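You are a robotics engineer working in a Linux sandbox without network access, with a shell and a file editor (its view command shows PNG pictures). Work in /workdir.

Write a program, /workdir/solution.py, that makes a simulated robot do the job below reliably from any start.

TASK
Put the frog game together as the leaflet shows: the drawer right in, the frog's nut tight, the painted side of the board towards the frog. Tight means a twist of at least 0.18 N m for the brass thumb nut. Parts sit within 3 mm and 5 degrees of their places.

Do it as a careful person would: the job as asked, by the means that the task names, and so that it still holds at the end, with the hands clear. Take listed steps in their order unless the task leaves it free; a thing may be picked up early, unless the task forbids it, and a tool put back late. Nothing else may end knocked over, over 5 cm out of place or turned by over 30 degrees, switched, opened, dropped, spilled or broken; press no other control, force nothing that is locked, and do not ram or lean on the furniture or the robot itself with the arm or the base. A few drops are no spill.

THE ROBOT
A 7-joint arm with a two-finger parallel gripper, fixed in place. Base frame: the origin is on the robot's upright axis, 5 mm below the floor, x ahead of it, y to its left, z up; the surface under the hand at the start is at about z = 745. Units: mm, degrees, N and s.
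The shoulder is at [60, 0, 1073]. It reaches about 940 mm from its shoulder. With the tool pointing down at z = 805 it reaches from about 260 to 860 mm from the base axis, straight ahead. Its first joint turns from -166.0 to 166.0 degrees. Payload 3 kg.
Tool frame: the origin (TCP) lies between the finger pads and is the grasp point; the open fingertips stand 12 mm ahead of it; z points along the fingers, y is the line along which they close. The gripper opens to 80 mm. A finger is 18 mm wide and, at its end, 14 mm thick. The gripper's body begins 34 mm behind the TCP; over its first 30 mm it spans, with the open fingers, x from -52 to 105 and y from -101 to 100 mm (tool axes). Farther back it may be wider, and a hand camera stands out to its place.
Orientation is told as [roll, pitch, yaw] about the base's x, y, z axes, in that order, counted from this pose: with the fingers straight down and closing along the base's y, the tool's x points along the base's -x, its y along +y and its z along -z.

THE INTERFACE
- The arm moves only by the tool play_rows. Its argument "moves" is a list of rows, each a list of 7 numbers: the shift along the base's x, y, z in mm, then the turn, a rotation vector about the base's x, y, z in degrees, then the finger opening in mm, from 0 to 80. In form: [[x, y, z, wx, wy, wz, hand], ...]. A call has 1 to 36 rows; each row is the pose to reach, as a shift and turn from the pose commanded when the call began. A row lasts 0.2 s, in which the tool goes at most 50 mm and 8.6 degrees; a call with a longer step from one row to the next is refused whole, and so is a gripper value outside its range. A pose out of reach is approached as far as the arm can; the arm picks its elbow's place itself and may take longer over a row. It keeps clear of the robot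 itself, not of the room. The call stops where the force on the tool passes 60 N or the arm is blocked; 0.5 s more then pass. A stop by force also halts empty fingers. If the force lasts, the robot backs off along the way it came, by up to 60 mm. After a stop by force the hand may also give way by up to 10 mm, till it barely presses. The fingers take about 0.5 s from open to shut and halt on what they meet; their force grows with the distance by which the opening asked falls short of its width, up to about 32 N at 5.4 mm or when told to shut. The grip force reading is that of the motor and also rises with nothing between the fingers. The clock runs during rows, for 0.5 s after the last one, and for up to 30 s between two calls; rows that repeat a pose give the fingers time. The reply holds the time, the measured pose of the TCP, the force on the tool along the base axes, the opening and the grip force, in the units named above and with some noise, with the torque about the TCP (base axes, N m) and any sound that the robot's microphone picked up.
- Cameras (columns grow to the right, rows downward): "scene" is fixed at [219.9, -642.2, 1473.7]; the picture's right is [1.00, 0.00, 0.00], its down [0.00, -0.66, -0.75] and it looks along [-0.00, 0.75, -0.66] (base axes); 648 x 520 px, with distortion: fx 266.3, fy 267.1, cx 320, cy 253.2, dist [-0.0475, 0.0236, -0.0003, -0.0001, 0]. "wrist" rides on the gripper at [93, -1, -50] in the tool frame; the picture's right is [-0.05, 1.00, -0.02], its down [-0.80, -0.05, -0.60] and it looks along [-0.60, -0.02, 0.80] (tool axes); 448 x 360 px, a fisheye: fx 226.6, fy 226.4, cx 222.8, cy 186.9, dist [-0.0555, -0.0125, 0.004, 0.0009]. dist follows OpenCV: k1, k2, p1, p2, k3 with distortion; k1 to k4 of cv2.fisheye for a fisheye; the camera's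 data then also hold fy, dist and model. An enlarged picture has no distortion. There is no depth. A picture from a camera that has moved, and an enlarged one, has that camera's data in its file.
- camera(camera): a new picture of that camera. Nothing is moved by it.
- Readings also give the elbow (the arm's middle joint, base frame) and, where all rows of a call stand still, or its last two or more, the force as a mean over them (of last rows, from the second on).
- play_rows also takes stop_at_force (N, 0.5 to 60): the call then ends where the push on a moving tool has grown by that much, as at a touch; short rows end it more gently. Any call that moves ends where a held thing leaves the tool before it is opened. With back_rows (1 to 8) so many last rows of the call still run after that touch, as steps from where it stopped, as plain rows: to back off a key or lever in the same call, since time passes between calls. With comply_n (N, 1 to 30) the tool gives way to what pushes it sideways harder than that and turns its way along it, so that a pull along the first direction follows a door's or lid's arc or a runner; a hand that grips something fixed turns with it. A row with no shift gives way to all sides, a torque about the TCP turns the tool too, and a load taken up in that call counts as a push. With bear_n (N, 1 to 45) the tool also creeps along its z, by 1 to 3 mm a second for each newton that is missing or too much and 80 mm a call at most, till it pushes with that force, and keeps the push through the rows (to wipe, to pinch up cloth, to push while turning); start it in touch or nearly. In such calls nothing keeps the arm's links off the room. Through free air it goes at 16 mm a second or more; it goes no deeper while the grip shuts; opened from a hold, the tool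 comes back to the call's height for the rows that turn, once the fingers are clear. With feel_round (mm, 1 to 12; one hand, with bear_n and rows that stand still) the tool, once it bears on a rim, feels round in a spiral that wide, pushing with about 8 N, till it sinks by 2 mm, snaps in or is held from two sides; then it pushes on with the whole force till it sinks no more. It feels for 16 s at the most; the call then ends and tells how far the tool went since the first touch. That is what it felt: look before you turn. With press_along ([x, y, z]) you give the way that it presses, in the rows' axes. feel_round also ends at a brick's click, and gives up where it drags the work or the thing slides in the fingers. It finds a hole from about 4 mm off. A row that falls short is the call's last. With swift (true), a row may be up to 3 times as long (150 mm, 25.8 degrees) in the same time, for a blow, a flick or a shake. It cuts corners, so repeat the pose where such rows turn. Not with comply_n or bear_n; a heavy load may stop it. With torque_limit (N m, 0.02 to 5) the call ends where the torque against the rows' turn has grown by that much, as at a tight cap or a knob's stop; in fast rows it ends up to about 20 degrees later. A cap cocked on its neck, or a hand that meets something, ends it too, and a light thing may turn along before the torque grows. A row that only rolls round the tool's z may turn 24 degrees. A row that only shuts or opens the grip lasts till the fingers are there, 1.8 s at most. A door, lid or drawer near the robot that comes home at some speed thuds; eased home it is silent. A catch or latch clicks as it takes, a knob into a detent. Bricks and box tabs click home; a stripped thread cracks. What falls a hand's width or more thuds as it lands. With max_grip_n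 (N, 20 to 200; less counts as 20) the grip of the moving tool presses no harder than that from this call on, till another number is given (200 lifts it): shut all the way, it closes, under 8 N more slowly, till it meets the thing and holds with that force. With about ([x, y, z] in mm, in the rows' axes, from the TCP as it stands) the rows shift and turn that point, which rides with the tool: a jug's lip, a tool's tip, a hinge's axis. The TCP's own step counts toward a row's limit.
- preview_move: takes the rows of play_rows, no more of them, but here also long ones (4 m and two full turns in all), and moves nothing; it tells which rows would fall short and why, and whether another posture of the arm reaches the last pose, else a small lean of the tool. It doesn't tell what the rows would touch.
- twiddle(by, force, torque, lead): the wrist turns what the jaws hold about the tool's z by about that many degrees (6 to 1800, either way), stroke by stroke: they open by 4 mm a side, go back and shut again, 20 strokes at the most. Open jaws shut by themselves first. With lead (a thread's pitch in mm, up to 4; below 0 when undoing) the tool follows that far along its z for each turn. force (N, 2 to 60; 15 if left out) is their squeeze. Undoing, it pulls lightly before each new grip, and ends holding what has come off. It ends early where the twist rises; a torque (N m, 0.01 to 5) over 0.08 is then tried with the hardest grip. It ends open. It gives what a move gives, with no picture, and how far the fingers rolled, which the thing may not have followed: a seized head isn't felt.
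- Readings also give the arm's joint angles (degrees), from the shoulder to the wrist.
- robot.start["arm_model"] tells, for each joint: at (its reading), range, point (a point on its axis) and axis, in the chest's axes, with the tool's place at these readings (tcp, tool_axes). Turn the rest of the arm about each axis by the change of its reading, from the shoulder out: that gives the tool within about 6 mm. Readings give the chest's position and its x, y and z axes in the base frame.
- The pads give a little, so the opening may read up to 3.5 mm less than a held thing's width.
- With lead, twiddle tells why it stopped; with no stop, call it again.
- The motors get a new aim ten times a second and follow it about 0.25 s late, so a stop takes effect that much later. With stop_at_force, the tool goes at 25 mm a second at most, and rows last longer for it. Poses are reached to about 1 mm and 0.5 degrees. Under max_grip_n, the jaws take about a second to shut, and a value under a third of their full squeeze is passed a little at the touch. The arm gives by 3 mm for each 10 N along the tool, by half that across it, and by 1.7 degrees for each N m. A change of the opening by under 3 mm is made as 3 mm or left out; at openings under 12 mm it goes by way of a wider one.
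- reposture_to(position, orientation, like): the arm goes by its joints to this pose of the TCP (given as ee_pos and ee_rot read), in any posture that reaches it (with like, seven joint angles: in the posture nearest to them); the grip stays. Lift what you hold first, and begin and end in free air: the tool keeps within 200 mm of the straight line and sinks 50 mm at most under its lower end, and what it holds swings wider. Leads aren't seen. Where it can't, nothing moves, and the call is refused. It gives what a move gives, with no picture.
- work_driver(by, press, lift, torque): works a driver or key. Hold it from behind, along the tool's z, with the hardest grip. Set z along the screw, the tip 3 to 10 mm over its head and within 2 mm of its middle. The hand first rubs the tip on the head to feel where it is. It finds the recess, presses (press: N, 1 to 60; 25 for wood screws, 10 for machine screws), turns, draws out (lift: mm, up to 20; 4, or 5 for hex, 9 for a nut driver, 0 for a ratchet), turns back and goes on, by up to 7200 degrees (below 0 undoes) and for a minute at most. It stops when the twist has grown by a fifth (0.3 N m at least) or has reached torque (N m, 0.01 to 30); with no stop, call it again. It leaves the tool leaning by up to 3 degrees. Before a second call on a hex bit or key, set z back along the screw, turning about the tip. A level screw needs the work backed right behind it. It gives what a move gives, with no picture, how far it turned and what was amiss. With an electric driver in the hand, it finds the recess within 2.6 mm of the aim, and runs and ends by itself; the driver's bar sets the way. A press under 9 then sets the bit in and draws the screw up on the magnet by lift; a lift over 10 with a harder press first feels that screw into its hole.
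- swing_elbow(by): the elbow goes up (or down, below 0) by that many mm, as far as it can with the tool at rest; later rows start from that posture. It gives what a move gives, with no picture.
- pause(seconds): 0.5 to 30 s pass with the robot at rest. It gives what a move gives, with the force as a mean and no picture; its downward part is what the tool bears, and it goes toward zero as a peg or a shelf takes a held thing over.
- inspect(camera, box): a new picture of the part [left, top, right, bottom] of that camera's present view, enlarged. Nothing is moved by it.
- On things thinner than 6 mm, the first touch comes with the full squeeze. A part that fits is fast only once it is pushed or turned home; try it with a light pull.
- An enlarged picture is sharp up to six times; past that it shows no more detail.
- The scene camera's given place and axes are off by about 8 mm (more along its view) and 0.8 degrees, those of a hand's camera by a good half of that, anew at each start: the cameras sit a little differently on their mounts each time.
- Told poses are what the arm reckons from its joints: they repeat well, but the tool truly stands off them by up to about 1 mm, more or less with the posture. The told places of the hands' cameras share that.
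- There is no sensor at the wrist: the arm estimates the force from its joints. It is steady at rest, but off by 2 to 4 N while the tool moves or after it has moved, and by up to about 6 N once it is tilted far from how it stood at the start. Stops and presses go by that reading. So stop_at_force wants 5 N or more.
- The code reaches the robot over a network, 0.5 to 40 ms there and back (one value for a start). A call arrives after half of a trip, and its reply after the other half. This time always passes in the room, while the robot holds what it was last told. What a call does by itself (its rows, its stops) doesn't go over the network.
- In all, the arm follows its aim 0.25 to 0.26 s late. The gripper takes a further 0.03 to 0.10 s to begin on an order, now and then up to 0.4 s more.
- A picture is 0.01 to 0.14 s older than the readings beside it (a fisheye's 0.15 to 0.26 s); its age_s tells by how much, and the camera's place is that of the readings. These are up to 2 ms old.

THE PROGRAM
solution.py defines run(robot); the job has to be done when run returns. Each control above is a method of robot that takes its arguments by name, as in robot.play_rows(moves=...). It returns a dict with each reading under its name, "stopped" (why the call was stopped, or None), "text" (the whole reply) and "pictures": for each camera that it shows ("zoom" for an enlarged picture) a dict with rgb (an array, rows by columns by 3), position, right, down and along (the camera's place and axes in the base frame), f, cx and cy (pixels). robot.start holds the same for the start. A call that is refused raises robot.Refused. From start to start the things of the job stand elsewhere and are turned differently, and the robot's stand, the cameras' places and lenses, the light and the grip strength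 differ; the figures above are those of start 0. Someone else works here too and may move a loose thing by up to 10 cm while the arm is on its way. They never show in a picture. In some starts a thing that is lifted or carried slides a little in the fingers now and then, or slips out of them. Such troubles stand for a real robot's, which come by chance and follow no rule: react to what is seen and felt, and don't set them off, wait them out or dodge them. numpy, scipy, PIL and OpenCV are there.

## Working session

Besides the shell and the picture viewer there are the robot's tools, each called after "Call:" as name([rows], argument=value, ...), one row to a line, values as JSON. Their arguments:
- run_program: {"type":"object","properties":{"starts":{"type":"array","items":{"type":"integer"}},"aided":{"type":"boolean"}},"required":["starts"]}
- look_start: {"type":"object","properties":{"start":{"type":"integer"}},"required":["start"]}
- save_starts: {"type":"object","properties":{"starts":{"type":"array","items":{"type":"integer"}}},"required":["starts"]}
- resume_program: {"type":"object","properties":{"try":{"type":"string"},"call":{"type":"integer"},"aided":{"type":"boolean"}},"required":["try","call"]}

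Start 0 reads:
time_s: 0.0
ee_pos: [490.8, 79.9, 1027.4]
ee_rot: [0.0, -0.1, -0.1]
wrist_force: [0.0, 0.0, 0.0]
wrist_torque: [0.0, 0.0, 0.0]
finger_gap: 79.9
grasp_force: 0.1
joint angles: [10.5, -15.7, 0.0, 142.7, -0.1, 53.0, 10.6]
elbow: [54.0, -1.1, 1399.9]
chest position: [-0.0, 0.1, 1072.9]
chest axes: [[1.0, -0.0002, 0.0], [0.0002, 1.0, 0.0], [0.0, 0.0, 1.0]]
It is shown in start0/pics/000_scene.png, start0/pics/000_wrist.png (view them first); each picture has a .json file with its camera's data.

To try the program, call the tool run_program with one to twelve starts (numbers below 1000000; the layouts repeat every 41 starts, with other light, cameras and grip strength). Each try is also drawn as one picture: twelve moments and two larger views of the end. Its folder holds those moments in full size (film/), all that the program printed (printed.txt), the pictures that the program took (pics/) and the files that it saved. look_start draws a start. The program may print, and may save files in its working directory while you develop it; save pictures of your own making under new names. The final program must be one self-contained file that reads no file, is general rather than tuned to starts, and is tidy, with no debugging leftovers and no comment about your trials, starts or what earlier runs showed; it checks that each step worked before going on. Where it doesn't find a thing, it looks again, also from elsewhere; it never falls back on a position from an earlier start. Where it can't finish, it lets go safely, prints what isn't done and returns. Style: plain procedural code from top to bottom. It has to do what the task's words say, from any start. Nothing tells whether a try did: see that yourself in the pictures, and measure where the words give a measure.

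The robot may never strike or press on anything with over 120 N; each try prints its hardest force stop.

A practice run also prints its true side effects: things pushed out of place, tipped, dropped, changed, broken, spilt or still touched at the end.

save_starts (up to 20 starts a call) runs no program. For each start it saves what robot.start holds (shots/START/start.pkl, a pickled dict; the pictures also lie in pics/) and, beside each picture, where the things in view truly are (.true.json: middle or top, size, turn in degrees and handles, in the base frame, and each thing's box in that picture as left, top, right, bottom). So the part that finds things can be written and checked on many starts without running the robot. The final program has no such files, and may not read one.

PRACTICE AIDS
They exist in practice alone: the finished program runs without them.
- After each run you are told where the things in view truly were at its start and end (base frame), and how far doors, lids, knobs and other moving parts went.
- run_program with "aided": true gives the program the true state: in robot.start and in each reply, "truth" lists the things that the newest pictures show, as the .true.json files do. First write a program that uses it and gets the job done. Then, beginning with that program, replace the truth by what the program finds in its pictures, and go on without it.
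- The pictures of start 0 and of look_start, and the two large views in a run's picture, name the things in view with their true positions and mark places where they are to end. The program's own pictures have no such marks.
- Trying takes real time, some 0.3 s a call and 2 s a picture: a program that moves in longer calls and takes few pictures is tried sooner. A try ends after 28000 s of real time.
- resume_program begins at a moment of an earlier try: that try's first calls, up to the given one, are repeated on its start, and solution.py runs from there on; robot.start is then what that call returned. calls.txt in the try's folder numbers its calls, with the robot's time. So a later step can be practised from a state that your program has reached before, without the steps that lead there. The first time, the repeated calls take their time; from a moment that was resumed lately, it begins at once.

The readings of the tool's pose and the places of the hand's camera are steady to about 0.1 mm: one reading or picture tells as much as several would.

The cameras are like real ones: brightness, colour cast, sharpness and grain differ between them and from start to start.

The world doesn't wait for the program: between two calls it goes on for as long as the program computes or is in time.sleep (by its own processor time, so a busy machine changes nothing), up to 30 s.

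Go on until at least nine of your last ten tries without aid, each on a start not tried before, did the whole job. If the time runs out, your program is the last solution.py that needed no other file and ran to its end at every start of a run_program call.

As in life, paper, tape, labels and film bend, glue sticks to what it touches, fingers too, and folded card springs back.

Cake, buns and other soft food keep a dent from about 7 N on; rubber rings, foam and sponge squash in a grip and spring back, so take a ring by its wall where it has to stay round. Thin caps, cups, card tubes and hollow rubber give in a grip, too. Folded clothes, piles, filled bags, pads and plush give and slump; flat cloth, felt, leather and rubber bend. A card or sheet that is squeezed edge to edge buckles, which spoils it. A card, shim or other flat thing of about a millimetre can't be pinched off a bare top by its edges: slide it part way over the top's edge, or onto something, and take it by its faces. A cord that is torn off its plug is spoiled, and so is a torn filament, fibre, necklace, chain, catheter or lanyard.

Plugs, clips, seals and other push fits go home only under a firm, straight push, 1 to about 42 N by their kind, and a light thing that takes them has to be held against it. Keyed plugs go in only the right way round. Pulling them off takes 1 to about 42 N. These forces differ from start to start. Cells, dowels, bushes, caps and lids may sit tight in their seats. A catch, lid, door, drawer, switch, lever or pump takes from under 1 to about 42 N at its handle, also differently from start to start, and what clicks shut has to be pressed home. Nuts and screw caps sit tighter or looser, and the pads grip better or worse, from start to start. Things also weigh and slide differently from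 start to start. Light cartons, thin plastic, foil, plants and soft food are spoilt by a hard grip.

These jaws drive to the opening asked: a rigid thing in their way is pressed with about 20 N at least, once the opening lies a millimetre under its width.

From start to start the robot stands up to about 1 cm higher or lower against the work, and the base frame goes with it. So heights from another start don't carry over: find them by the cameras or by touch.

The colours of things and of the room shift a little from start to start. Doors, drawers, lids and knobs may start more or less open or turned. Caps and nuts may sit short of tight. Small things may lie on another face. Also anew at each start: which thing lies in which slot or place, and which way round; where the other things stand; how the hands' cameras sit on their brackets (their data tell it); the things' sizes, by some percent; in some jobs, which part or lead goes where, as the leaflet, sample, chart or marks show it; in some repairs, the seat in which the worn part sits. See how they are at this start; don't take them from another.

```bash
cd /workdir; ls -laR . | head -50; cat start0/pics/*.json
```

```text
.:
total 16
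drwxr-xr-x  4 agent agent 4096 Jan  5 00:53 .
drwxr-xr-x 22 root  root  4096 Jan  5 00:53 ..
drwxr-xr-x  2 agent agent 4096 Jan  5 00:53 pics
drwxr-xr-x  3 agent agent 4096 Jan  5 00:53 start0

./pics:
total 8
drwxr-xr-x 2 agent agent 4096 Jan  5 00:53 .
drwxr-xr-x 4 agent agent 4096 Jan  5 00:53 ..

./start0:
total 12
drwxr-xr-x 3 agent agent 4096 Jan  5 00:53 .
drwxr-xr-x 4 agent agent 4096 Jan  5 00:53 ..
drwxr-xr-x 2 agent agent 4096 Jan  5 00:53 pics

./start0/pics:
total 708
drwxr-xr-x 2 agent agent   4096 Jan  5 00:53 .
drwxr-xr-x 3 agent agent   4096 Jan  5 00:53 ..
-rw-r--r-- 1 agent agent    269 Jan  1  1970 000_scene.json
-rw-r--r-- 1 agent agent 458038 Jan  1  1970 000_scene.png
-rw-r--r-- 1 agent agent    270 Jan  1  1970 000_wrist.json
-rw-r--r-- 1 agent agent 247578 Jan  1  1970 000_wrist.png
{"position": [219.9, -642.2, 1473.7], "right": [1.0, 0.0041, 0.0], "down": [0.0027, -0.6614, -0.75], "along": [-0.0031, 0.75, -0.6614], "f": 266.3, "cx": 320.0, "cy": 253.2, "fy": 267.1, "dist": [-0.0475, 0.0236, -0.0003, -0.0001, 0], "model": "radial", "age_s": 0.086}{"position": [395.7, 79.5, 1078.4], "right": [0.0565, 0.9983, 0.0165], "down": [0.7946, -0.055, 0.6046], "along": [0.6045, -0.021, -0.7963], "f": 226.6, "cx": 222.8, "cy": 186.9, "fy": 226.4, "dist": [-0.0555, -0.0125, 0.004, 0.0009], "model": "fisheye", "age_s": 0.211}
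```

View /workdir/start0/pics/000_scene.png

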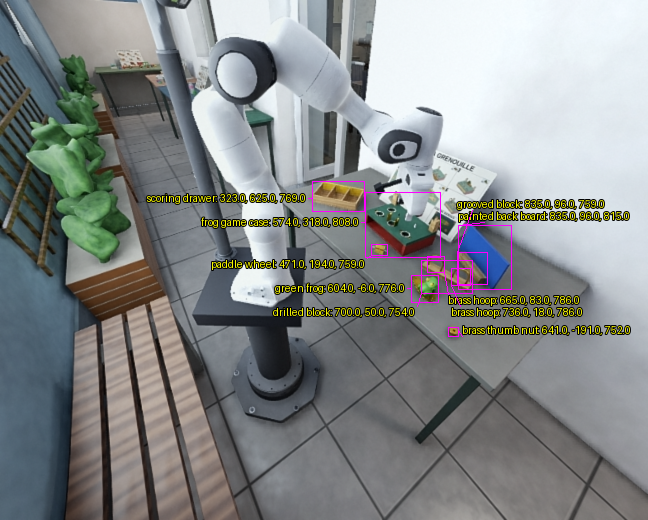

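View /workdir/start0/pics/000_wrist.png

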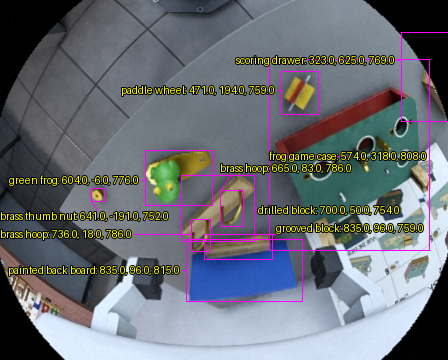

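Call:
save_starts(starts=[0,1,2,3,4,5,6,7,8,9,10,11,12,13,14,15,16,17,18,19])

```text
shots/0: start.pkl, pics/000_scene.true.json, pics/000_wrist.true.json
shots/1: start.pkl, pics/000_scene.true.json, pics/000_wrist.true.json
shots/2: start.pkl, pics/000_scene.true.json, pics/000_wrist.true.json
shots/3: start.pkl, pics/000_scene.true.json, pics/000_wrist.true.json
shots/4: start.pkl, pics/000_scene.true.json, pics/000_wrist.true.json
shots/5: start.pkl, pics/000_scene.true.json, pics/000_wrist.true.json
shots/6: start.pkl, pics/000_scene.true.json, pics/000_wrist.true.json
shots/7: start.pkl, pics/000_scene.true.json, pics/000_wrist.true.json
shots/8: start.pkl, pics/000_scene.true.json, pics/000_wrist.true.json
shots/9: start.pkl, pics/000_scene.true.json, pics/000_wrist.true.json
shots/10: start.pkl, pics/000_scene.true.json, pics/000_wrist.true.json
shots/11: start.pkl, pics/000_scene.true.json, pics/000_wrist.true.json
shots/12: start.pkl, pics/000_scene.true.json, pics/000_wrist.true.json
shots/13: start.pkl, pics/000_scene.true.json, pics/000_wrist.true.json
shots/14: start.pkl, pics/000_scene.true.json, pics/000_wrist.true.json
shots/15: start.pkl, pics/000_scene.true.json, pics/000_wrist.true.json
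shots/16: start.pkl, pics/000_scene.true.json, pics/000_wrist.true.json
shots/17: start.pkl, pics/000_scene.true.json, pics/000_wrist.true.json
shots/18: start.pkl, pics/000_scene.true.json, pics/000_wrist.true.json
shots/19: start.pkl, pics/000_scene.true.json, pics/000_wrist.true.json
```

Call:
look_start(start=1)

```text
time_s: 0.0
ee_pos: [353.7, 362.7, 1115.0]
ee_rot: [0.0, 0.0, 0.1]
wrist_force: [0.0, 0.0, 0.0]
wrist_torque: [0.0, 0.0, 0.0]
finger_gap: 80.0
grasp_force: 0.1
joint angles: [49.4, -15.7, 1.5, 129.2, 0.4, 66.5, 50.6]
elbow: [54.2, -2.9, 1399.9]
chest position: [-0.1, -0.1, 1073.0]
chest axes: [[1.0, 0.0001, 0.0], [-0.0001, 1.0, 0.0], [0.0, 0.0, 1.0]]
pictures: runs/002_start1/pics/000_scene.png, runs/002_start1/pics/000_wrist.png
```

```bash
cd /workdir; cat shots/0/pics/000_scene.true.json; echo; cat shots/1/pics/000_scene.true.json; echo; python3 -c "
import pickle
d=pickle.load(open('shots/0/start.pkl','rb'))
for k,v in d.items():
    if k!='pictures': print(k,v)
for k,v in d['pictures'].items(): print(k,{a:(b if a!='rgb' else b.shape) for a,b in v.items()})
"; nproc; free -g; python3 -V; pip list 2>/dev/null
```

```text
{"time_s": 0.0, "things": [{"name": "frog game case", "centre": [574.0, 318.0, 808.0], "size": [267.0, 171.0, 127.0], "yaw": -62.0, "tilt": 0, "foot_top_z": [745.0, 872.0], "box": [365, 192, 440, 257]}, {"name": "scoring drawer", "centre": [323.0, 625.0, 769.0], "size": [239.0, 174.0, 47.0], "yaw": 159.0, "tilt": 0, "foot_top_z": [745.0, 792.0], "box": [312, 181, 364, 211]}, {"name": "green frog", "centre": [604.0, -6.0, 776.0], "size": [123.0, 63.0, 62.0], "yaw": 107.0, "tilt": 0, "foot_top_z": [745.0, 807.0], "box": [411, 275, 438, 302]}, {"name": "paddle wheel", "centre": [471.0, 194.0, 759.0], "size": [66.0, 28.0, 28.0], "yaw":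 -27.0, "tilt": 0, "foot_top_z": [745.0, 772.0], "box": [371, 244, 387, 255]}, {"name": "painted back board", "centre": [835.0, 96.0, 815.0], "size": [230.0, 9.0, 128.0], "yaw": 99.0, "tilt": 0, "foot_top_z": [751.0, 879.0], "box": [458, 225, 511, 289]}, {"name": "brass hoop", "centre": [665.0, 83.0, 786.0], "size": [58.0, 6.0, 69.0], "yaw": 137.0, "tilt": 0, "foot_top_z": [751.0, 820.0], "box": [427, 256, 444, 272]}, {"name": "brass hoop", "centre": [736.0, 18.0, 786.0], "size": [58.0, 6.0, 69.0], "yaw": 137.0, "tilt": 0, "foot_top_z": [751.0, 820.0], "box": [451, 268, 470, 285]}, {"name": "brass thumb nut", "centre": [641.0, -191.0, 752.0], "size": [27.0, 27.0, 15.0], "yaw": 133.0, "tilt": 0, "foot_top_z": [745.0, 760.0], "box": [448, 327, 458, 336]}, {"name": "drilled block", "centre": [700.0, 50.0, 754.0], "size": [181.0, 38.0, 19.0], "yaw": -43.0, "tilt": 0, "foot_top_z": [745.0, 764.0], "box": [421, 260, 472, 293]}, {"name": "grooved block", "centre": [835.0, 96.0, 759.0], "size": [149.0, 64.0, 28.0], "yaw": -81.0, "tilt": 0, "foot_top_z": [745.0, 773.0], "box": [457, 252, 487, 284]}]}
{"time_s": 0.0, "things": [{"name": "frog game case", "centre": [606.0, 215.0, 810.0], "size": [263.0, 168.0, 125.0], "yaw": -39.0, "tilt": 0, "foot_top_z": [747.0, 873.0], "box": [212, 210, 282, 258]}, {"name": "scoring drawer", "centre": [369.0, 476.0, 771.0], "size": [236.0, 171.0, 47.0], "yaw": -147.0, "tilt": 0, "foot_top_z": [747.0, 794.0], "box": [140, 216, 207, 261]}, {"name": "green frog", "centre": [650.0, -142.0, 778.0], "size": [121.0, 62.0, 62.0], "yaw": -111.0, "tilt": 0, "foot_top_z": [747.0, 809.0], "box": [301, 267, 321, 295]}, {"name": "paddle wheel", "centre": [714.0, 508.0, 761.0], "size": [65.0, 27.0, 27.0], "yaw": -116.0, "tilt": 0, "foot_top_z": [747.0, 775.0],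 "box": [236, 204, 242, 212]}, {"name": "painted back board", "centre": [867.0, -2.0, 817.0], "size": [227.0, 8.0, 126.0], "yaw": 142.0, "tilt": 0, "foot_top_z": [754.0, 880.0], "box": [300, 216, 355, 243]}, {"name": "brass hoop", "centre": [755.0, -29.0, 788.0], "size": [57.0, 6.0, 68.0], "yaw": 102.0, "tilt": 0, "foot_top_z": [754.0, 822.0], "box": [306, 242, 318, 257]}, {"name": "brass hoop", "centre": [774.0, -122.0, 788.0], "size": [57.0, 6.0, 68.0], "yaw": 102.0, "tilt": 0, "foot_top_z": [754.0, 822.0], "box": [325, 251, 337, 265]}, {"name": "brass thumb nut", "centre": [746.0, -188.0, 755.0], "size": [26.0, 26.0, 15.0], "yaw": 3.0, "tilt": 0, "foot_top_z": [747.0, 762.0], "box": [334, 273, 341, 279]}]}
stopped None
text time_s: 0.0
ee_pos: [490.8, 79.9, 1027.4]
ee_rot: [0.0, -0.1, -0.1]
wrist_force: [0.0, 0.0, 0.0]
wrist_torque: [0.0, 0.0, 0.0]
finger_gap: 79.9
grasp_force: 0.1
joint angles: [10.5, -15.7, 0.0, 142.7, -0.1, 53.0, 10.6]
elbow: [54.0, -1.1, 1399.9]
chest position: [-0.0, 0.1, 1072.9]
chest axes: [[1.0, -0.0002, 0.0], [0.0002, 1.0, 0.0], [0.0, 0.0, 1.0]]
time_s 0.0
ee_pos [490.8, 79.9, 1027.4]
ee_rot [0.0, -0.1, -0.1]
wrist_force [0.0, 0.0, 0.0]
wrist_torque [0.0, 0.0, 0.0]
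finger_gap 79.9
grasp_force 0.1
joint angles [10.5, -15.7, 0.0, 142.7, -0.1, 53.0, 10.6]
elbow [54.0, -1.1, 1399.9]
chest position [-0.0, 0.1, 1072.9]
chest axes [[1.0, -0.0002, 0.0], [0.0002, 1.0, 0.0], [0.0, 0.0, 1.0]]
arm_model {'at': [10.55, -15.75, 0.01, 142.73, -0.07, 52.95, 10.64], 'range': [[-164.0, 164.0], [-99.0, 99.0], [-164.0, 164.0], [6.0, 174.0], [-164.0, 164.0], [-33.0, 179.0], [-209.0, 119.0]], 'point': [[60.0, 0.0, 0.0], [60.0, 0.0, 0.0], [-24.3, -15.7, 304.1], [53.7, -1.2, 326.5], [404.1, 64.1, 161.4], [404.1, 64.1, 161.4], [490.7, 80.2, 54.5]], 'axis': [[0.0, 0.0, 1.0], [-0.183, 0.9831, 0.0], [-0.2668, -0.0497, 0.9625], [-0.1832, 0.9831, 0.0], [0.7853, 0.1463, -0.6016], [-0.1839, 0.983, -0.001], [0.0012, -0.0007, -1.0]], 'slides': [False, False, False, False, False, False, False], 'tcp': [490.8, 80.2, -45.5], 'tool_axes': [[-1.0, 0.0008, -0.0012], [0.0008, 1.0, -0.0007], [0.0012, -0.0007, -1.0]]}
scene {'position': array([ 219.9, -642.2, 1473.7]), 'right': array([1.    , 0.0041, 0.    ]), 'down': array([ 0.0027, -0.6614, -0.75  ]), 'along': array([-0.0031,  0.75  , -0.6614]), 'f': 266.3, 'cx': 320.0, 'cy': 253.2, 'fy': 267.1, 'dist': array([-0.0475,  0.0236, -0.0003, -0.0001,  0.    ]), 'model': 'radial', 'age_s': 0.086, 'rgb': (520, 648, 3)}
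wrist {'position': array([ 395.7,   79.5, 1078.4]), 'right': array([0.0565, 0.9983, 0.0165]), 'down': array([ 0.7946, -0.055 ,  0.6046]), 'along': array([ 0.6045, -0.021 , -0.7963]), 'f': 226.6, 'cx': 222.8, 'cy': 186.9, 'fy': 226.4, 'dist': array([-0.0555, -0.0125,  0.004 ,  0.0009]), 'model': 'fisheye', 'age_s': 0.211, 'rgb': (360, 448, 3)}
2
               total        used        free      shared  buff/cache   available
Mem:               3           0           3           0           0           3
Swap:              0           0           0
Python 3.13.15
```

View /workdir/runs/002_start1/pics/000_scene.png

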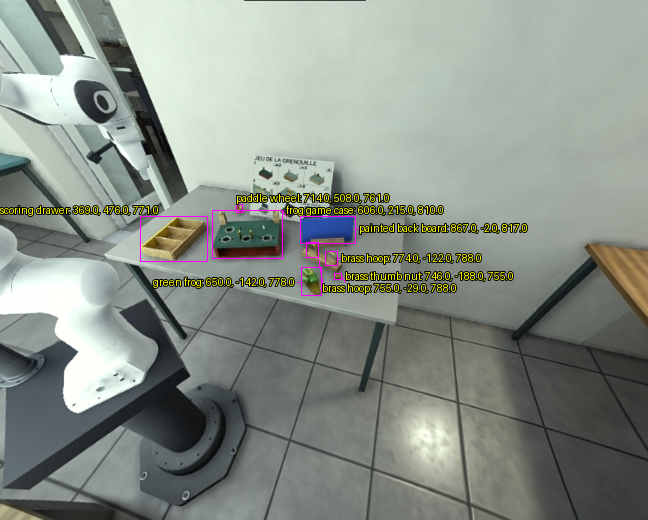

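View /workdir/runs/002_start1/pics/000_wrist.png

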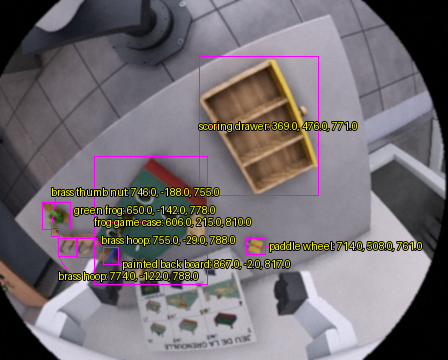

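Call:
save_starts(starts=[20,21,22,23,24,25,26,27,28,29,30,31,32,33,34,35,36,37,38,39])

```text
shots/20: start.pkl, pics/000_scene.true.json, pics/000_wrist.true.json
shots/21: start.pkl, pics/000_scene.true.json, pics/000_wrist.true.json
shots/22: start.pkl, pics/000_scene.true.json, pics/000_wrist.true.json
shots/23: start.pkl, pics/000_scene.true.json, pics/000_wrist.true.json
shots/24: start.pkl, pics/000_scene.true.json, pics/000_wrist.true.json
shots/25: start.pkl, pics/000_scene.true.json, pics/000_wrist.true.json
shots/26: start.pkl, pics/000_scene.true.json, pics/000_wrist.true.json
shots/27: start.pkl, pics/000_scene.true.json, pics/000_wrist.true.json
shots/28: start.pkl, pics/000_scene.true.json, pics/000_wrist.true.json
shots/29: start.pkl, pics/000_scene.true.json, pics/000_wrist.true.json
shots/30: start.pkl, pics/000_scene.true.json, pics/000_wrist.true.json
shots/31: start.pkl, pics/000_scene.true.json, pics/000_wrist.true.json
shots/32: start.pkl, pics/000_scene.true.json, pics/000_wrist.true.json
shots/33: start.pkl, pics/000_scene.true.json, pics/000_wrist.true.json
shots/34: start.pkl, pics/000_scene.true.json, pics/000_wrist.true.json
shots/35: start.pkl, pics/000_scene.true.json, pics/000_wrist.true.json
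shots/36: start.pkl, pics/000_scene.true.json, pics/000_wrist.true.json
shots/37: start.pkl, pics/000_scene.true.json, pics/000_wrist.true.json
shots/38: start.pkl, pics/000_scene.true.json, pics/000_wrist.true.json
shots/39: start.pkl, pics/000_scene.true.json, pics/000_wrist.true.json
```

Call:
save_starts(starts=[40,41,42,82])

```text
shots/40: start.pkl, pics/000_scene.true.json, pics/000_wrist.true.json
shots/41: start.pkl, pics/000_scene.true.json, pics/000_wrist.true.json
shots/42: start.pkl, pics/000_scene.true.json, pics/000_wrist.true.json
shots/82: start.pkl, pics/000_scene.true.json, pics/000_wrist.true.json
```

```bash
cd /workdir; cat > solution.py <<'E'
import numpy as np, cv2
def run(robot):
    for cam,box in (('scene',[245,145,340,225]),('wrist',[130,260,260,360]),('scene',[205,200,290,265])):
        r=robot.inspect(camera=cam,box=box)
        print(r['text']); print({k:(v if k!='rgb' else v.shape) for k,v in r['pictures']['zoom'].items()}, r.keys())
    r=robot.play_rows(moves=[[20*i,-2*i,-5*i,0,0,0,80] for i in range(1,13)])
    print(r['text'],r.keys(),r['pictures'].keys())
    r=robot.camera(camera='wrist')
    print(r['text'])
    print(r.get('truth'))
E
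```

```text
(no output)
```

Call:
run_program(starts=[1], aided=true)

```text
start 1: the program ran to its end; ended at 3 s after 5 calls; force stops 0; side effects: none; picture: runs/005_start1/film.png
truly, at the start (base frame, mm): frog game case middle [606.0, 215.0, 810.0], turned -39.0 degrees; scoring drawer middle [369.0, 476.0, 771.0], turned -147.0 degrees; green frog middle [650.0, -142.0, 778.0], turned -111.0 degrees; paddle wheel middle [714.0, 508.0, 761.0], turned -116.0 degrees; painted back board middle [867.0, -2.0, 817.0], turned 142.0 degrees; brass hoop middle [755.0, -29.0, 788.0], turned 102.0 degrees; brass hoop middle [774.0, -122.0, 788.0], turned 102.0 degrees; brass thumb nut middle [746.0, -188.0, 755.0], turned 3.0 degrees
truly, at the end (base frame, mm): frog game case middle [606.0, 215.0, 810.0], turned -39.0 degrees; scoring drawer middle [369.0, 476.0, 771.0], turned -147.0 degrees; green frog middle [650.0, -142.0, 778.0], turned -111.0 degrees; paddle wheel middle [714.0, 508.0, 761.0], turned -116.0 degrees; painted back board middle [867.0, -2.0, 817.0], turned 142.0 degrees; brass hoop middle [755.0, -29.0, 788.0], turned 102.0 degrees; brass hoop middle [774.0, -122.0, 788.0], turned 102.0 degrees; brass thumb nut middle [746.0, -188.0, 755.0], turned 3.0 degrees; leaflet middle [920.0, 314.0, 876.0], turned -56.0 degrees
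168, 'rgb': (448, 448, 3)} dict_keys(['stopped', 'text', '2.38 times; it has an f, cx and cy of its own', 'truth', 'pictures'])
7.55 times; it has an f, cx and cy of its own
{'position': array([ 225.2, -644.5, 1476.4]), 'right': array([ 0.7325, -0.6808,  0.    ]), 'down': array([-0.4724, -0.5082, -0.7201]), 'along': array([ 0.4903,  0.5275, -0.6938]), 'f': 1911.4, 'cx': 905.2, 'cy': 497.4, 'age_s': 0.099, 'rgb': (520, 648, 3)} dict_keys(['stopped', 'text', '7.55 times; it has an f, cx and cy of its own', 'truth', 'pictures'])
time_s: 3.1
ee_pos: [593.7, 338.3, 1055.3]
ee_rot: [0.0, 0.1, 0.1]
wrist_force: [-2.8, -0.8, 0.1]
wrist_torque: [0.06, -0.33, -0.1]
finger_gap: 80.0
grasp_force: 0.1
joint angles: [38.2, 15.4, -6.4, 100.6, 1.9, 64.1, 31.1]
elbow: [194.3, 93.1, 1356.0]
joints allow a turn about the tool's z of: [90.0, -240.0]
chest position: [-0.1, -0.1, 1073.0]
chest axes: [[1.0, 0.0, 0.0], [0.0, 1.0, 0.0], [0.0, 0.0, 1.0]] dict_keys(['stopped', 'text', 'time_s', 'ee_pos', 'ee_rot', 'wrist_force', 'wrist_torque', 'finger_gap', 'grasp_force', 'joint angles', 'elbow', "joints allow a turn about the tool's z of", 'chest position', 'chest axes', 'truth', 'pictures']) dict_keys([])
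taken
[{'name': 'frog game case', 'centre': [606.0, 215.0, 810.0], 'size': [263.0, 168.0, 125.0], 'yaw': -39.0, 'tilt': 0, 'foot_top_z': [747.0, 873.0]}, {'name': 'scoring drawer', 'centre': [369.0, 476.0, 771.0], 'size': [236.0, 171.0, 47.0], 'yaw': -147.0, 'tilt': 0, 'foot_top_z': [747.0, 794.0]}, {'name': 'green frog', 'centre': [650.0, -142.0, 778.0], 'size': [121.0, 62.0, 62.0], 'yaw': -111.0, 'tilt': 0, 'foot_top_z': [747.0, 809.0]}, {'name': 'paddle wheel', 'centre': [714.0, 508.0, 761.0], 'size': [65.0, 27.0, 27.0], 'yaw': -116.0, 'tilt': 0, 'foot_top_z': [747.0, 775.0]}, {'name': 'painted back board', 'centre': [867.0, -2.0, 817.0], 'size': [227.0, 8.0, 126.0], 'yaw': 142.0, 'tilt': 0, 'foot_top_z': [754.0, 880.0]}, {'name': 'brass hoop', 'centre': [755.0, -29.0, 788.0], 'size': [57.0, 6.0, 68.0], 'yaw': 102.0, 'tilt': 0, 'foot_top_z': [754.0, 822.0]}, {'name': 'brass hoop', 'centre': [774.0, -122.0, 788.0], 'size': [57.0, 6.0, 68.0], 'yaw': 102.0, 'tilt': 0, 'foot_top_z': [754.0, 822.0]}, {'name': 'brass thumb nut', 'centre': [746.0, -188.0, 755.0], 'size': [26.0, 26.0, 15.0], 'yaw': 3.0, 'tilt': 0, 'foot_top_z': [747.0, 762.0]}, {'name': 'leaflet', 'centre': [920.0, 314.0, 876.0], 'size': [407.0, 187.0, 257.0], 'yaw': -56.0, 'tilt': 0, 'foot_top_z': [747.0, 1005.0]}]
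```

```bash
cd /workdir; ls -R runs/005_start1; cat runs/005_start1/calls.txt; head -c 1500 runs/005_start1/printed.txt
```

```text
runs/005_start1:
calls.txt
film
film.png
pics
printed.txt
solution.py

runs/005_start1/film:
00_0s.png
01_0s.png
02_0s.png
03_0s.png
04_0s.png
05_0s.png
06_3s.png
07_3s.png
08_3s.png
09_3s.png
10_3s.png
11_3s.png

runs/005_start1/pics:
000_scene.json
000_scene.png
000_wrist.json
000_wrist.png
001_zoom.json
001_zoom.png
002_zoom.json
002_zoom.png
003_zoom.json
003_zoom.png
005_wrist.json
005_wrist.png
1 0.0 s inspect
2 0.1 s inspect
3 0.1 s inspect
4 3.1 s play_rows
5 3.1 s camera
6.44 times; it has an f, cx and cy of its own
{'position': array([ 225.2, -644.5, 1476.4]), 'right': array([ 0.7325, -0.6808,  0.    ]), 'down': array([-0.4724, -0.5082, -0.7201]), 'along': array([ 0.4903,  0.5275, -0.6938]), 'f': 1631.6, 'cx': 528.8, 'cy': 769.5, 'age_s': 0.076, 'rgb': (520, 648, 3)} dict_keys(['stopped', 'text', '6.44 times; it has an f, cx and cy of its own', 'truth', 'pictures'])
2.38 times; it has an f, cx and cy of its own
{'position': array([ 261.6,  367.5, 1166.1]), 'right': array([-0.0439,  0.9989, -0.0142]), 'down': array([0.8594, 0.045 , 0.5093]), 'along': array([ 0.5094,  0.0101, -0.8605]), 'f': 492.2, 'cx': 282.6, 'cy': -193.7, 'age_s': 0.168, 'rgb': (448, 448, 3)} dict_keys(['stopped', 'text', '2.38 times; it has an f, cx and cy of its own', 'truth', 'pictures'])
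7.55 times; it has an f, cx and cy of its own
{'position': array([ 225.2, -644.5, 1476.4]), 'right': array([ 0.7325, -0.6808,  0.    ]), 'down': array([-0.4724, -0.5082, -0.7201]), 'along': array([ 0.4903,  0.5275, -0.6938]), 'f': 1911.4, 'cx': 905.2, 'cy': 497.4, 'age_s': 0.099, 'rgb': (520, 648, 3)} dict_keys(['stopped', 'text', '7.55 times; it has an f, cx and cy of its own', 'truth', 'pictures'])
time_s: 3.1
ee_pos: [593.7, 338.3, 1055.3]
ee_rot: [0.0, 0.1, 0.1]
wrist_force: [-2.8, -0.8, 0.1]
wrist_torque: [0.06, -0.33, -0.1]
finger_gap: 80.0
grasp_force: 0.1
joint angles: [38.2, 15.4, -6.4, 100.6, 1.9, 64.1, 31.1]
elbow: [194.3, 93.1, 1356.0]
joints allow a turn about the tool's z 
```

View /workdir/runs/005_start1/film.png

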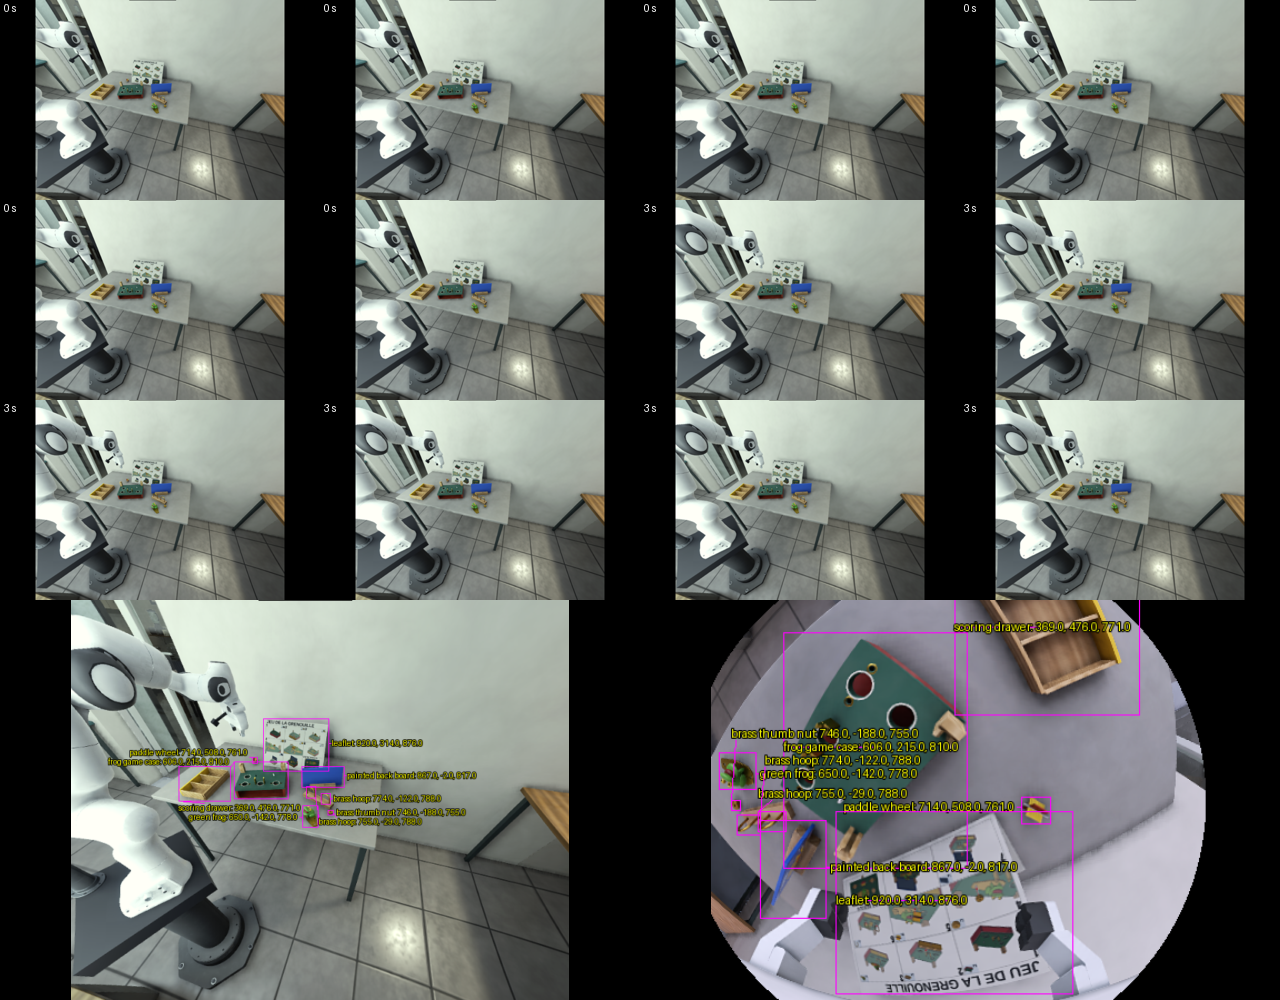

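View /workdir/runs/005_start1/pics/001_zoom.png

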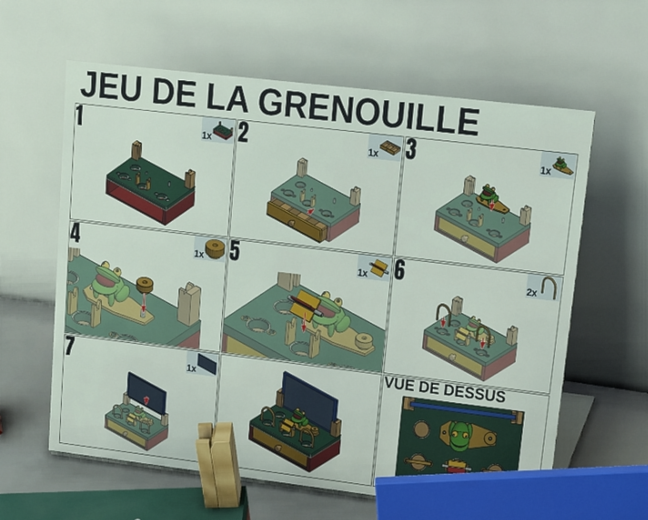

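View /workdir/runs/005_start1/pics/003_zoom.png

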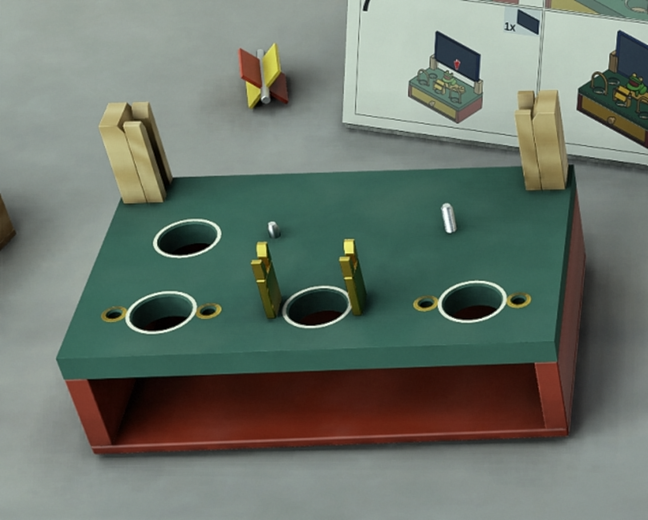

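```bash
cd /workdir; mkdir -p dev; cat > dev/base.py <<'E'
import numpy as np, cv2, pickle
from scipy.spatial.transform import Rotation as Rot
DOWN = np.diag([-1.0, 1.0, -1.0])
S = {}
def rz(a): return Rot.from_euler('z', a, degrees=True).as_matrix()
def ry(a): return Rot.from_euler('y', a, degrees=True).as_matrix()
def rx(a): return Rot.from_euler('x', a, degrees=True).as_matrix()
def note(r):
    if 'ee_pos' in r:
        S['p'] = np.array(r['ee_pos'], float)
        S['R'] = Rot.from_euler('xyz', r['ee_rot'], degrees=True).as_matrix() @ DOWN
        S['r'] = r
    if 'truth' in r and r['truth']:
        hs=[t for t in r['truth'] if t['name']=='brass hoop']
        if len(hs)==2: S['T']['hoops']=hs
        for t in r['truth']: S['T'][t['name']] = t
    return r
def init(robot):
    S['robot'] = robot; S['T'] = {}; S['n']=0
    note(robot.start)
    if 'p' not in S: note(robot.pause(seconds=0.5))
    S['hand'] = S['r']['finger_gap']
    w = robot.start['pictures'].get('wrist') or note(robot.camera(camera='wrist'))['pictures']['wrist']
    S['cp'] = S['R'].T @ (w['position'] - S['p'])
    S['cR'] = S['R'].T @ np.array([w['right'], w['down'], w['along']]).T
    S['w'] = w
def go(p=None, R=None, hand=None, step=45, turn=8, hold=0, **kw):
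    p = S['p'] if p is None else np.array(p, float); R = S['R'] if R is None else R
    if hand is not None: S['hand'] = hand
    while True:
        d = p - S['p']; w = Rot.from_matrix(R @ S['R'].T).as_rotvec(degrees=True)
        n = int(max(1, np.ceil(np.linalg.norm(d) / step), np.ceil(np.linalg.norm(w) / turn)))
        rows = [[*(d * min(i,n) / n), *(w * min(i,n) / n), min(80,S['hand'])] for i in range(1, n + 1+hold)]
        r = note(S['robot'].play_rows(moves=[[float(x) for x in q] for q in rows[:36]], **kw))
        if r['stopped']: print('  stopped:', r['stopped'])
        if r['stopped'] or n <= 36: return r
def show(tag=''):
    r=S['r']; print(tag,'t',r['time_s'],'p',r['ee_pos'],'rot',r['ee_rot'],'F',r['wrist_force'],'T',r['wrist_torque'],'gap',r['finger_gap'],r['grasp_force'],'q',r['joint angles'])
def view_pose(target, dist, yaw, tilt):
    """camera looks at target; tilt = angle of the view from straight down"""
    a = np.degrees(np.arctan2(-S['cR'][0, 2], S['cR'][2, 2]))
    R = rz(yaw) @ ry(a - tilt) @ DOWN
    c = np.array(target, float) - dist * (R @ S['cR'][:, 2])
    return c - R @ S['cp'], R
def save(pic,name):
    pic=dict(pic); pic['tcp']=S['p'].copy(); pic['R']=S['R'].copy(); pic['T']=dict(S['T']); pic['gap']=S['r']['finger_gap']
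    pickle.dump(pic,open(name+'.pkl','wb')); cv2.imwrite(name+'.png',pic['rgb'][:,:,::-1]); return pic
def zoom(half, name, c=None):
    cx, cy = c or (S['w']['cx'], S['w']['cy'])
    r = note(S['robot'].inspect(camera='wrist', box=[float(v) for v in (cx - half, cy - half, cx + half, cy + half)]))
    return save(r['pictures']['zoom'],name)
def wide(name,cam='wrist'):
    return save(note(S['robot'].camera(camera=cam))['pictures'][cam],name)
def closeup(target,dist,yaw,tilt,radius,name):
    go(*view_pose(target,dist,yaw,tilt)); show(name)
    return zoom(S['w']['f']*np.arctan(radius/dist),name)
E
cat > dev/e1.py <<'E'
def run(robot):
    init(robot); T=S['T']
    print(S['cp'],S['cR'])
    for i,b in enumerate(([250,158,280,182],[275,160,305,184],[300,163,335,190],[248,178,278,202],[273,180,303,204],[298,183,332,208],[272,198,302,222],[296,200,330,226])):
        save(robot.inspect(camera='scene',box=b)['pictures']['zoom'],f'leaf{i}')
    c=np.array(T['frog game case']['centre'])
    closeup(c,350,51,10,160,'case_top')
    closeup(c,330,51,45,160,'case_front')
    closeup(c,330,-39,35,160,'case_side')
    d=np.array(T['scoring drawer']['centre'])
    closeup(d,380,33,10,160,'drw_top')
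    closeup(d,350,-30,37,160,'drw_side')
    w=np.array(T['paddle wheel']['centre'])
    closeup(w,300,33,37,50,'whl')
    closeup(w,250,-20,37,50,'whl2')
    go(S['p']+[0,0,120])
    f=np.array(T['green frog']['centre'])
    closeup(f,350,-21,37,80,'frog')
    closeup(f,280,-21,10,80,'frog_top')
    closeup(f,280,60,37,80,'frog_side')
    n=np.array(T['brass thumb nut']['centre'])
    closeup(n,240,-21,25,40,'nut')
    h=np.mean([t['centre'] for t in T['hoops']],0)
    closeup(h,300,12,45,110,'hoops')
    b=np.array(T['painted back board']['centre'])
    closeup(b,300,52,50,140,'board')
E
cat dev/base.py dev/e1.py > solution.py
```

```text
(no output)
```

Call:
run_program(starts=[1], aided=true)

```text
start 1: the program ran to its end; ended at 32 s after 35 calls; force stops 0; side effects: none; picture: runs/006_start1/film.png
truly, at the start (base frame, mm): frog game case middle [606.0, 215.0, 810.0], turned -39.0 degrees; scoring drawer middle [369.0, 476.0, 771.0], turned -147.0 degrees; green frog middle [650.0, -142.0, 778.0], turned -111.0 degrees; paddle wheel middle [714.0, 508.0, 761.0], turned -116.0 degrees; painted back board middle [867.0, -2.0, 817.0], turned 142.0 degrees; brass hoop middle [755.0, -29.0, 788.0], turned 102.0 degrees; brass hoop middle [774.0, -122.0, 788.0], turned 102.0 degrees; brass thumb nut middle [746.0, -188.0, 755.0], turned 3.0 degrees
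truly, at the end (base frame, mm): frog game case middle [606.0, 215.0, 810.0], turned -39.0 degrees; scoring drawer middle [369.0, 476.0, 771.0], turned -147.0 degrees; green frog middle [650.0, -142.0, 778.0], turned -111.0 degrees; paddle wheel middle [714.0, 508.0, 761.0], turned -116.0 degrees; painted back board middle [867.0, -2.0, 817.0], turned 142.0 degrees; brass hoop middle [755.0, -29.0, 788.0], turned 102.0 degrees; brass hoop middle [774.0, -122.0, 788.0], turned 102.0 degrees; brass thumb nut middle [746.0, -188.0, 755.0], turned 3.0 degrees; drilled block middle [764.0, -75.0, 757.0], turned -78.0 degrees; grooved block middle [867.0, -2.0, 761.0], turned -38.0 degrees
[ 92.09148215   4.96073743 -51.1       ] [[ 0.04245652 -0.85957793 -0.50921703]
 [ 0.99897562  0.04389982  0.00931126]
 [ 0.0143     -0.5091      0.8606    ]]
case_top t 2.6 p [617.3, 215.1, 1074.0] rot [0.0, 20.5, 50.8] F [-1.3, -0.8, -1.3] T [0.09, -0.17, 0.21] gap 80.0 0.0 q [34.2, 20.8, -12.0, 88.2, -5.4, 89.5, -27.7]
case_front t 4.4 p [529.0, 108.6, 1017.4] rot [-0.1, -14.4, 51.2] F [-0.3, 1.3, -0.8] T [-0.06, -0.01, -0.03] gap 80.0 0.1 q [29.0, -12.5, -17.8, 144.0, 8.9, 37.1, -46.6]
case_side t 7.4 p [528.1, 267.5, 1036.5] rot [-0.2, -4.4, -39.1] F [-1.4, -0.3, 0.0] T [0.09, -0.24, 0.0] gap 80.0 0.1 q [26.0, 0.0, 4.9, 124.2, -5.2, 54.6, 73.0]
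drw_top t 10.2 p [375.2, 470.0, 1064.4] rot [-0.1, 20.7, 33.1] F [0.0, -3.0, 0.1] T [0.49, -0.17, 0.02] gap 80.0 0.0 q [40.6, 16.0, 14.8, 96.5, 3.6, 87.2, 21.6]
drw_side t 12.6 p [266.9, 525.9, 1010.5] rot [0.2, -6.4, -30.4] F [0.0, -0.4, 0.5] T [-0.17, -0.18, -0.1] gap 80.0 0.1 q [54.2, 7.5, 16.4, 118.6, -10.2, 55.6, 106.7]
whl t 15.0 p [648.6, 456.4, 960.6] rot [0.2, -6.2, 33.8] F [-1.5, -1.1, -1.3] T [0.04, -0.24, -0.04] gap 80.0 0.1 q [27.3, 38.9, 13.9, 80.9, -10.8, 55.4, 9.6]
whl2 t 17.0 p [661.6, 519.5, 919.5] rot [0.0, -6.4, -20.8] F [-1.4, -0.1, -0.9] T [-0.14, -0.43, -0.04] gap 80.0 0.0 q [41.1, 56.0, 1.6, 54.9, -7.7, 66.4, 65.7]
frog t 21.9 p [541.4, -109.7, 1017.4] rot [0.1, -6.8, -20.8] F [-1.6, 0.8, -0.2] T [-0.2, -0.09, -0.1] gap 80.0 0.1 q [7.7, -8.9, -20.2, 138.5, -5.8, 43.2, 12.3]
frog_top t 23.3 p [666.5, -153.7, 973.8] rot [-0.2, 21.1, -21.0] F [-1.3, -1.7, 0.4] T [0.36, -0.25, -0.16] gap 80.0 0.1 q [2.0, 33.9, -21.9, 84.4, 12.7, 85.4, -1.1]
frog_side t 26.1 p [620.8, -209.1, 960.9] rot [-0.1, -6.8, 60.3] F [0.0, -0.2, -1.1] T [-0.16, 0.0, 0.01] gap 80.0 0.1 q [-11.0, 15.6, -11.4, 115.6, 13.1, 48.7, -90.9]
nut t 28.9 p [730.1, -189.3, 912.7] rot [0.0, 5.8, -21.6] F [-1.5, -0.1, 0.5] T [-0.22, -0.36, -0.1] gap 80.0 0.0 q [1.7, 41.3, -22.9, 83.7, 17.1, 64.4, -3.5]
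hoops t 30.5 p [656.9, -105.7, 972.7] rot [-0.4, -14.5, 12.3] F [-2.2, 0.2, -1.8] T [-0.14, -0.49, -0.21] gap 80.0 0.0 q [6.2, 11.9, -17.0, 123.3, 16.0, 32.7, -34.9]
board t 32.3 p [796.2, -106.1, 993.3] rot [0.6, -19.0, 51.8] F [-1.7, 0.3, -1.6] T [-0.25, -0.06, -0.31] gap 80.0 0.1 q [-7.4, 35.3, -5.5, 81.9, 24.6, 57.2, -76.0]
```

```bash
cd /workdir; cat > dev/mont.py <<'E'
import sys,cv2,numpy as np
# mont.py out cols size files...
out,cols,size=sys.argv[1],int(sys.argv[2]),int(sys.argv[3]); ims=[]
for f in sys.argv[4:]:
    im=cv2.imread(f); s=size/im.shape[1]
    im=cv2.resize(im,None,fx=s,fy=s,interpolation=cv2.INTER_AREA if s<1 else cv2.INTER_CUBIC)
    cv2.putText(im,'/'.join(f.split('/')[-2:])[-40:-4],(3,12),0,0.4,(255,0,255),1); ims.append(im)
H=max(i.shape[0] for i in ims)
ims=[np.pad(i[:,:size],((0,H-i.shape[0]),(0,size-i[:,:size].shape[1]),(0,0))) for i in ims]
while len(ims)%cols: ims.append(ims[0]*0)
cv2.imwrite(out,np.vstack([np.hstack(ims[i:i+cols]) for i in range(0,len(ims),cols)]))
E
R=runs/006_start1; ls $R; python3 dev/mont.py /tmp/a.png 3 520 $R/leaf[1-7].png; python3 dev/mont.py /tmp/b.png 3 500 $R/{case_top,case_front,case_side,drw_top,drw_side,board}.png;  python3 dev/mont.py /tmp/c.png 4 400 $R/{whl,whl2,nut,hoops,frog,frog_top,frog_side}.png
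```

```text
board.pkl
board.png
calls.txt
case_front.pkl
case_front.png
case_side.pkl
case_side.png
case_top.pkl
case_top.png
drw_side.pkl
drw_side.png
drw_top.pkl
drw_top.png
film
film.png
frog.pkl
frog.png
frog_side.pkl
frog_side.png
frog_top.pkl
frog_top.png
hoops.pkl
hoops.png
leaf0.pkl
leaf0.png
leaf1.pkl
leaf1.png
leaf2.pkl
leaf2.png
leaf3.pkl
leaf3.png
leaf4.pkl
leaf4.png
leaf5.pkl
leaf5.png
leaf6.pkl
leaf6.png
leaf7.pkl
leaf7.png
nut.pkl
nut.png
pics
printed.txt
solution.py
whl.pkl
whl.png
whl2.pkl
whl2.png
```

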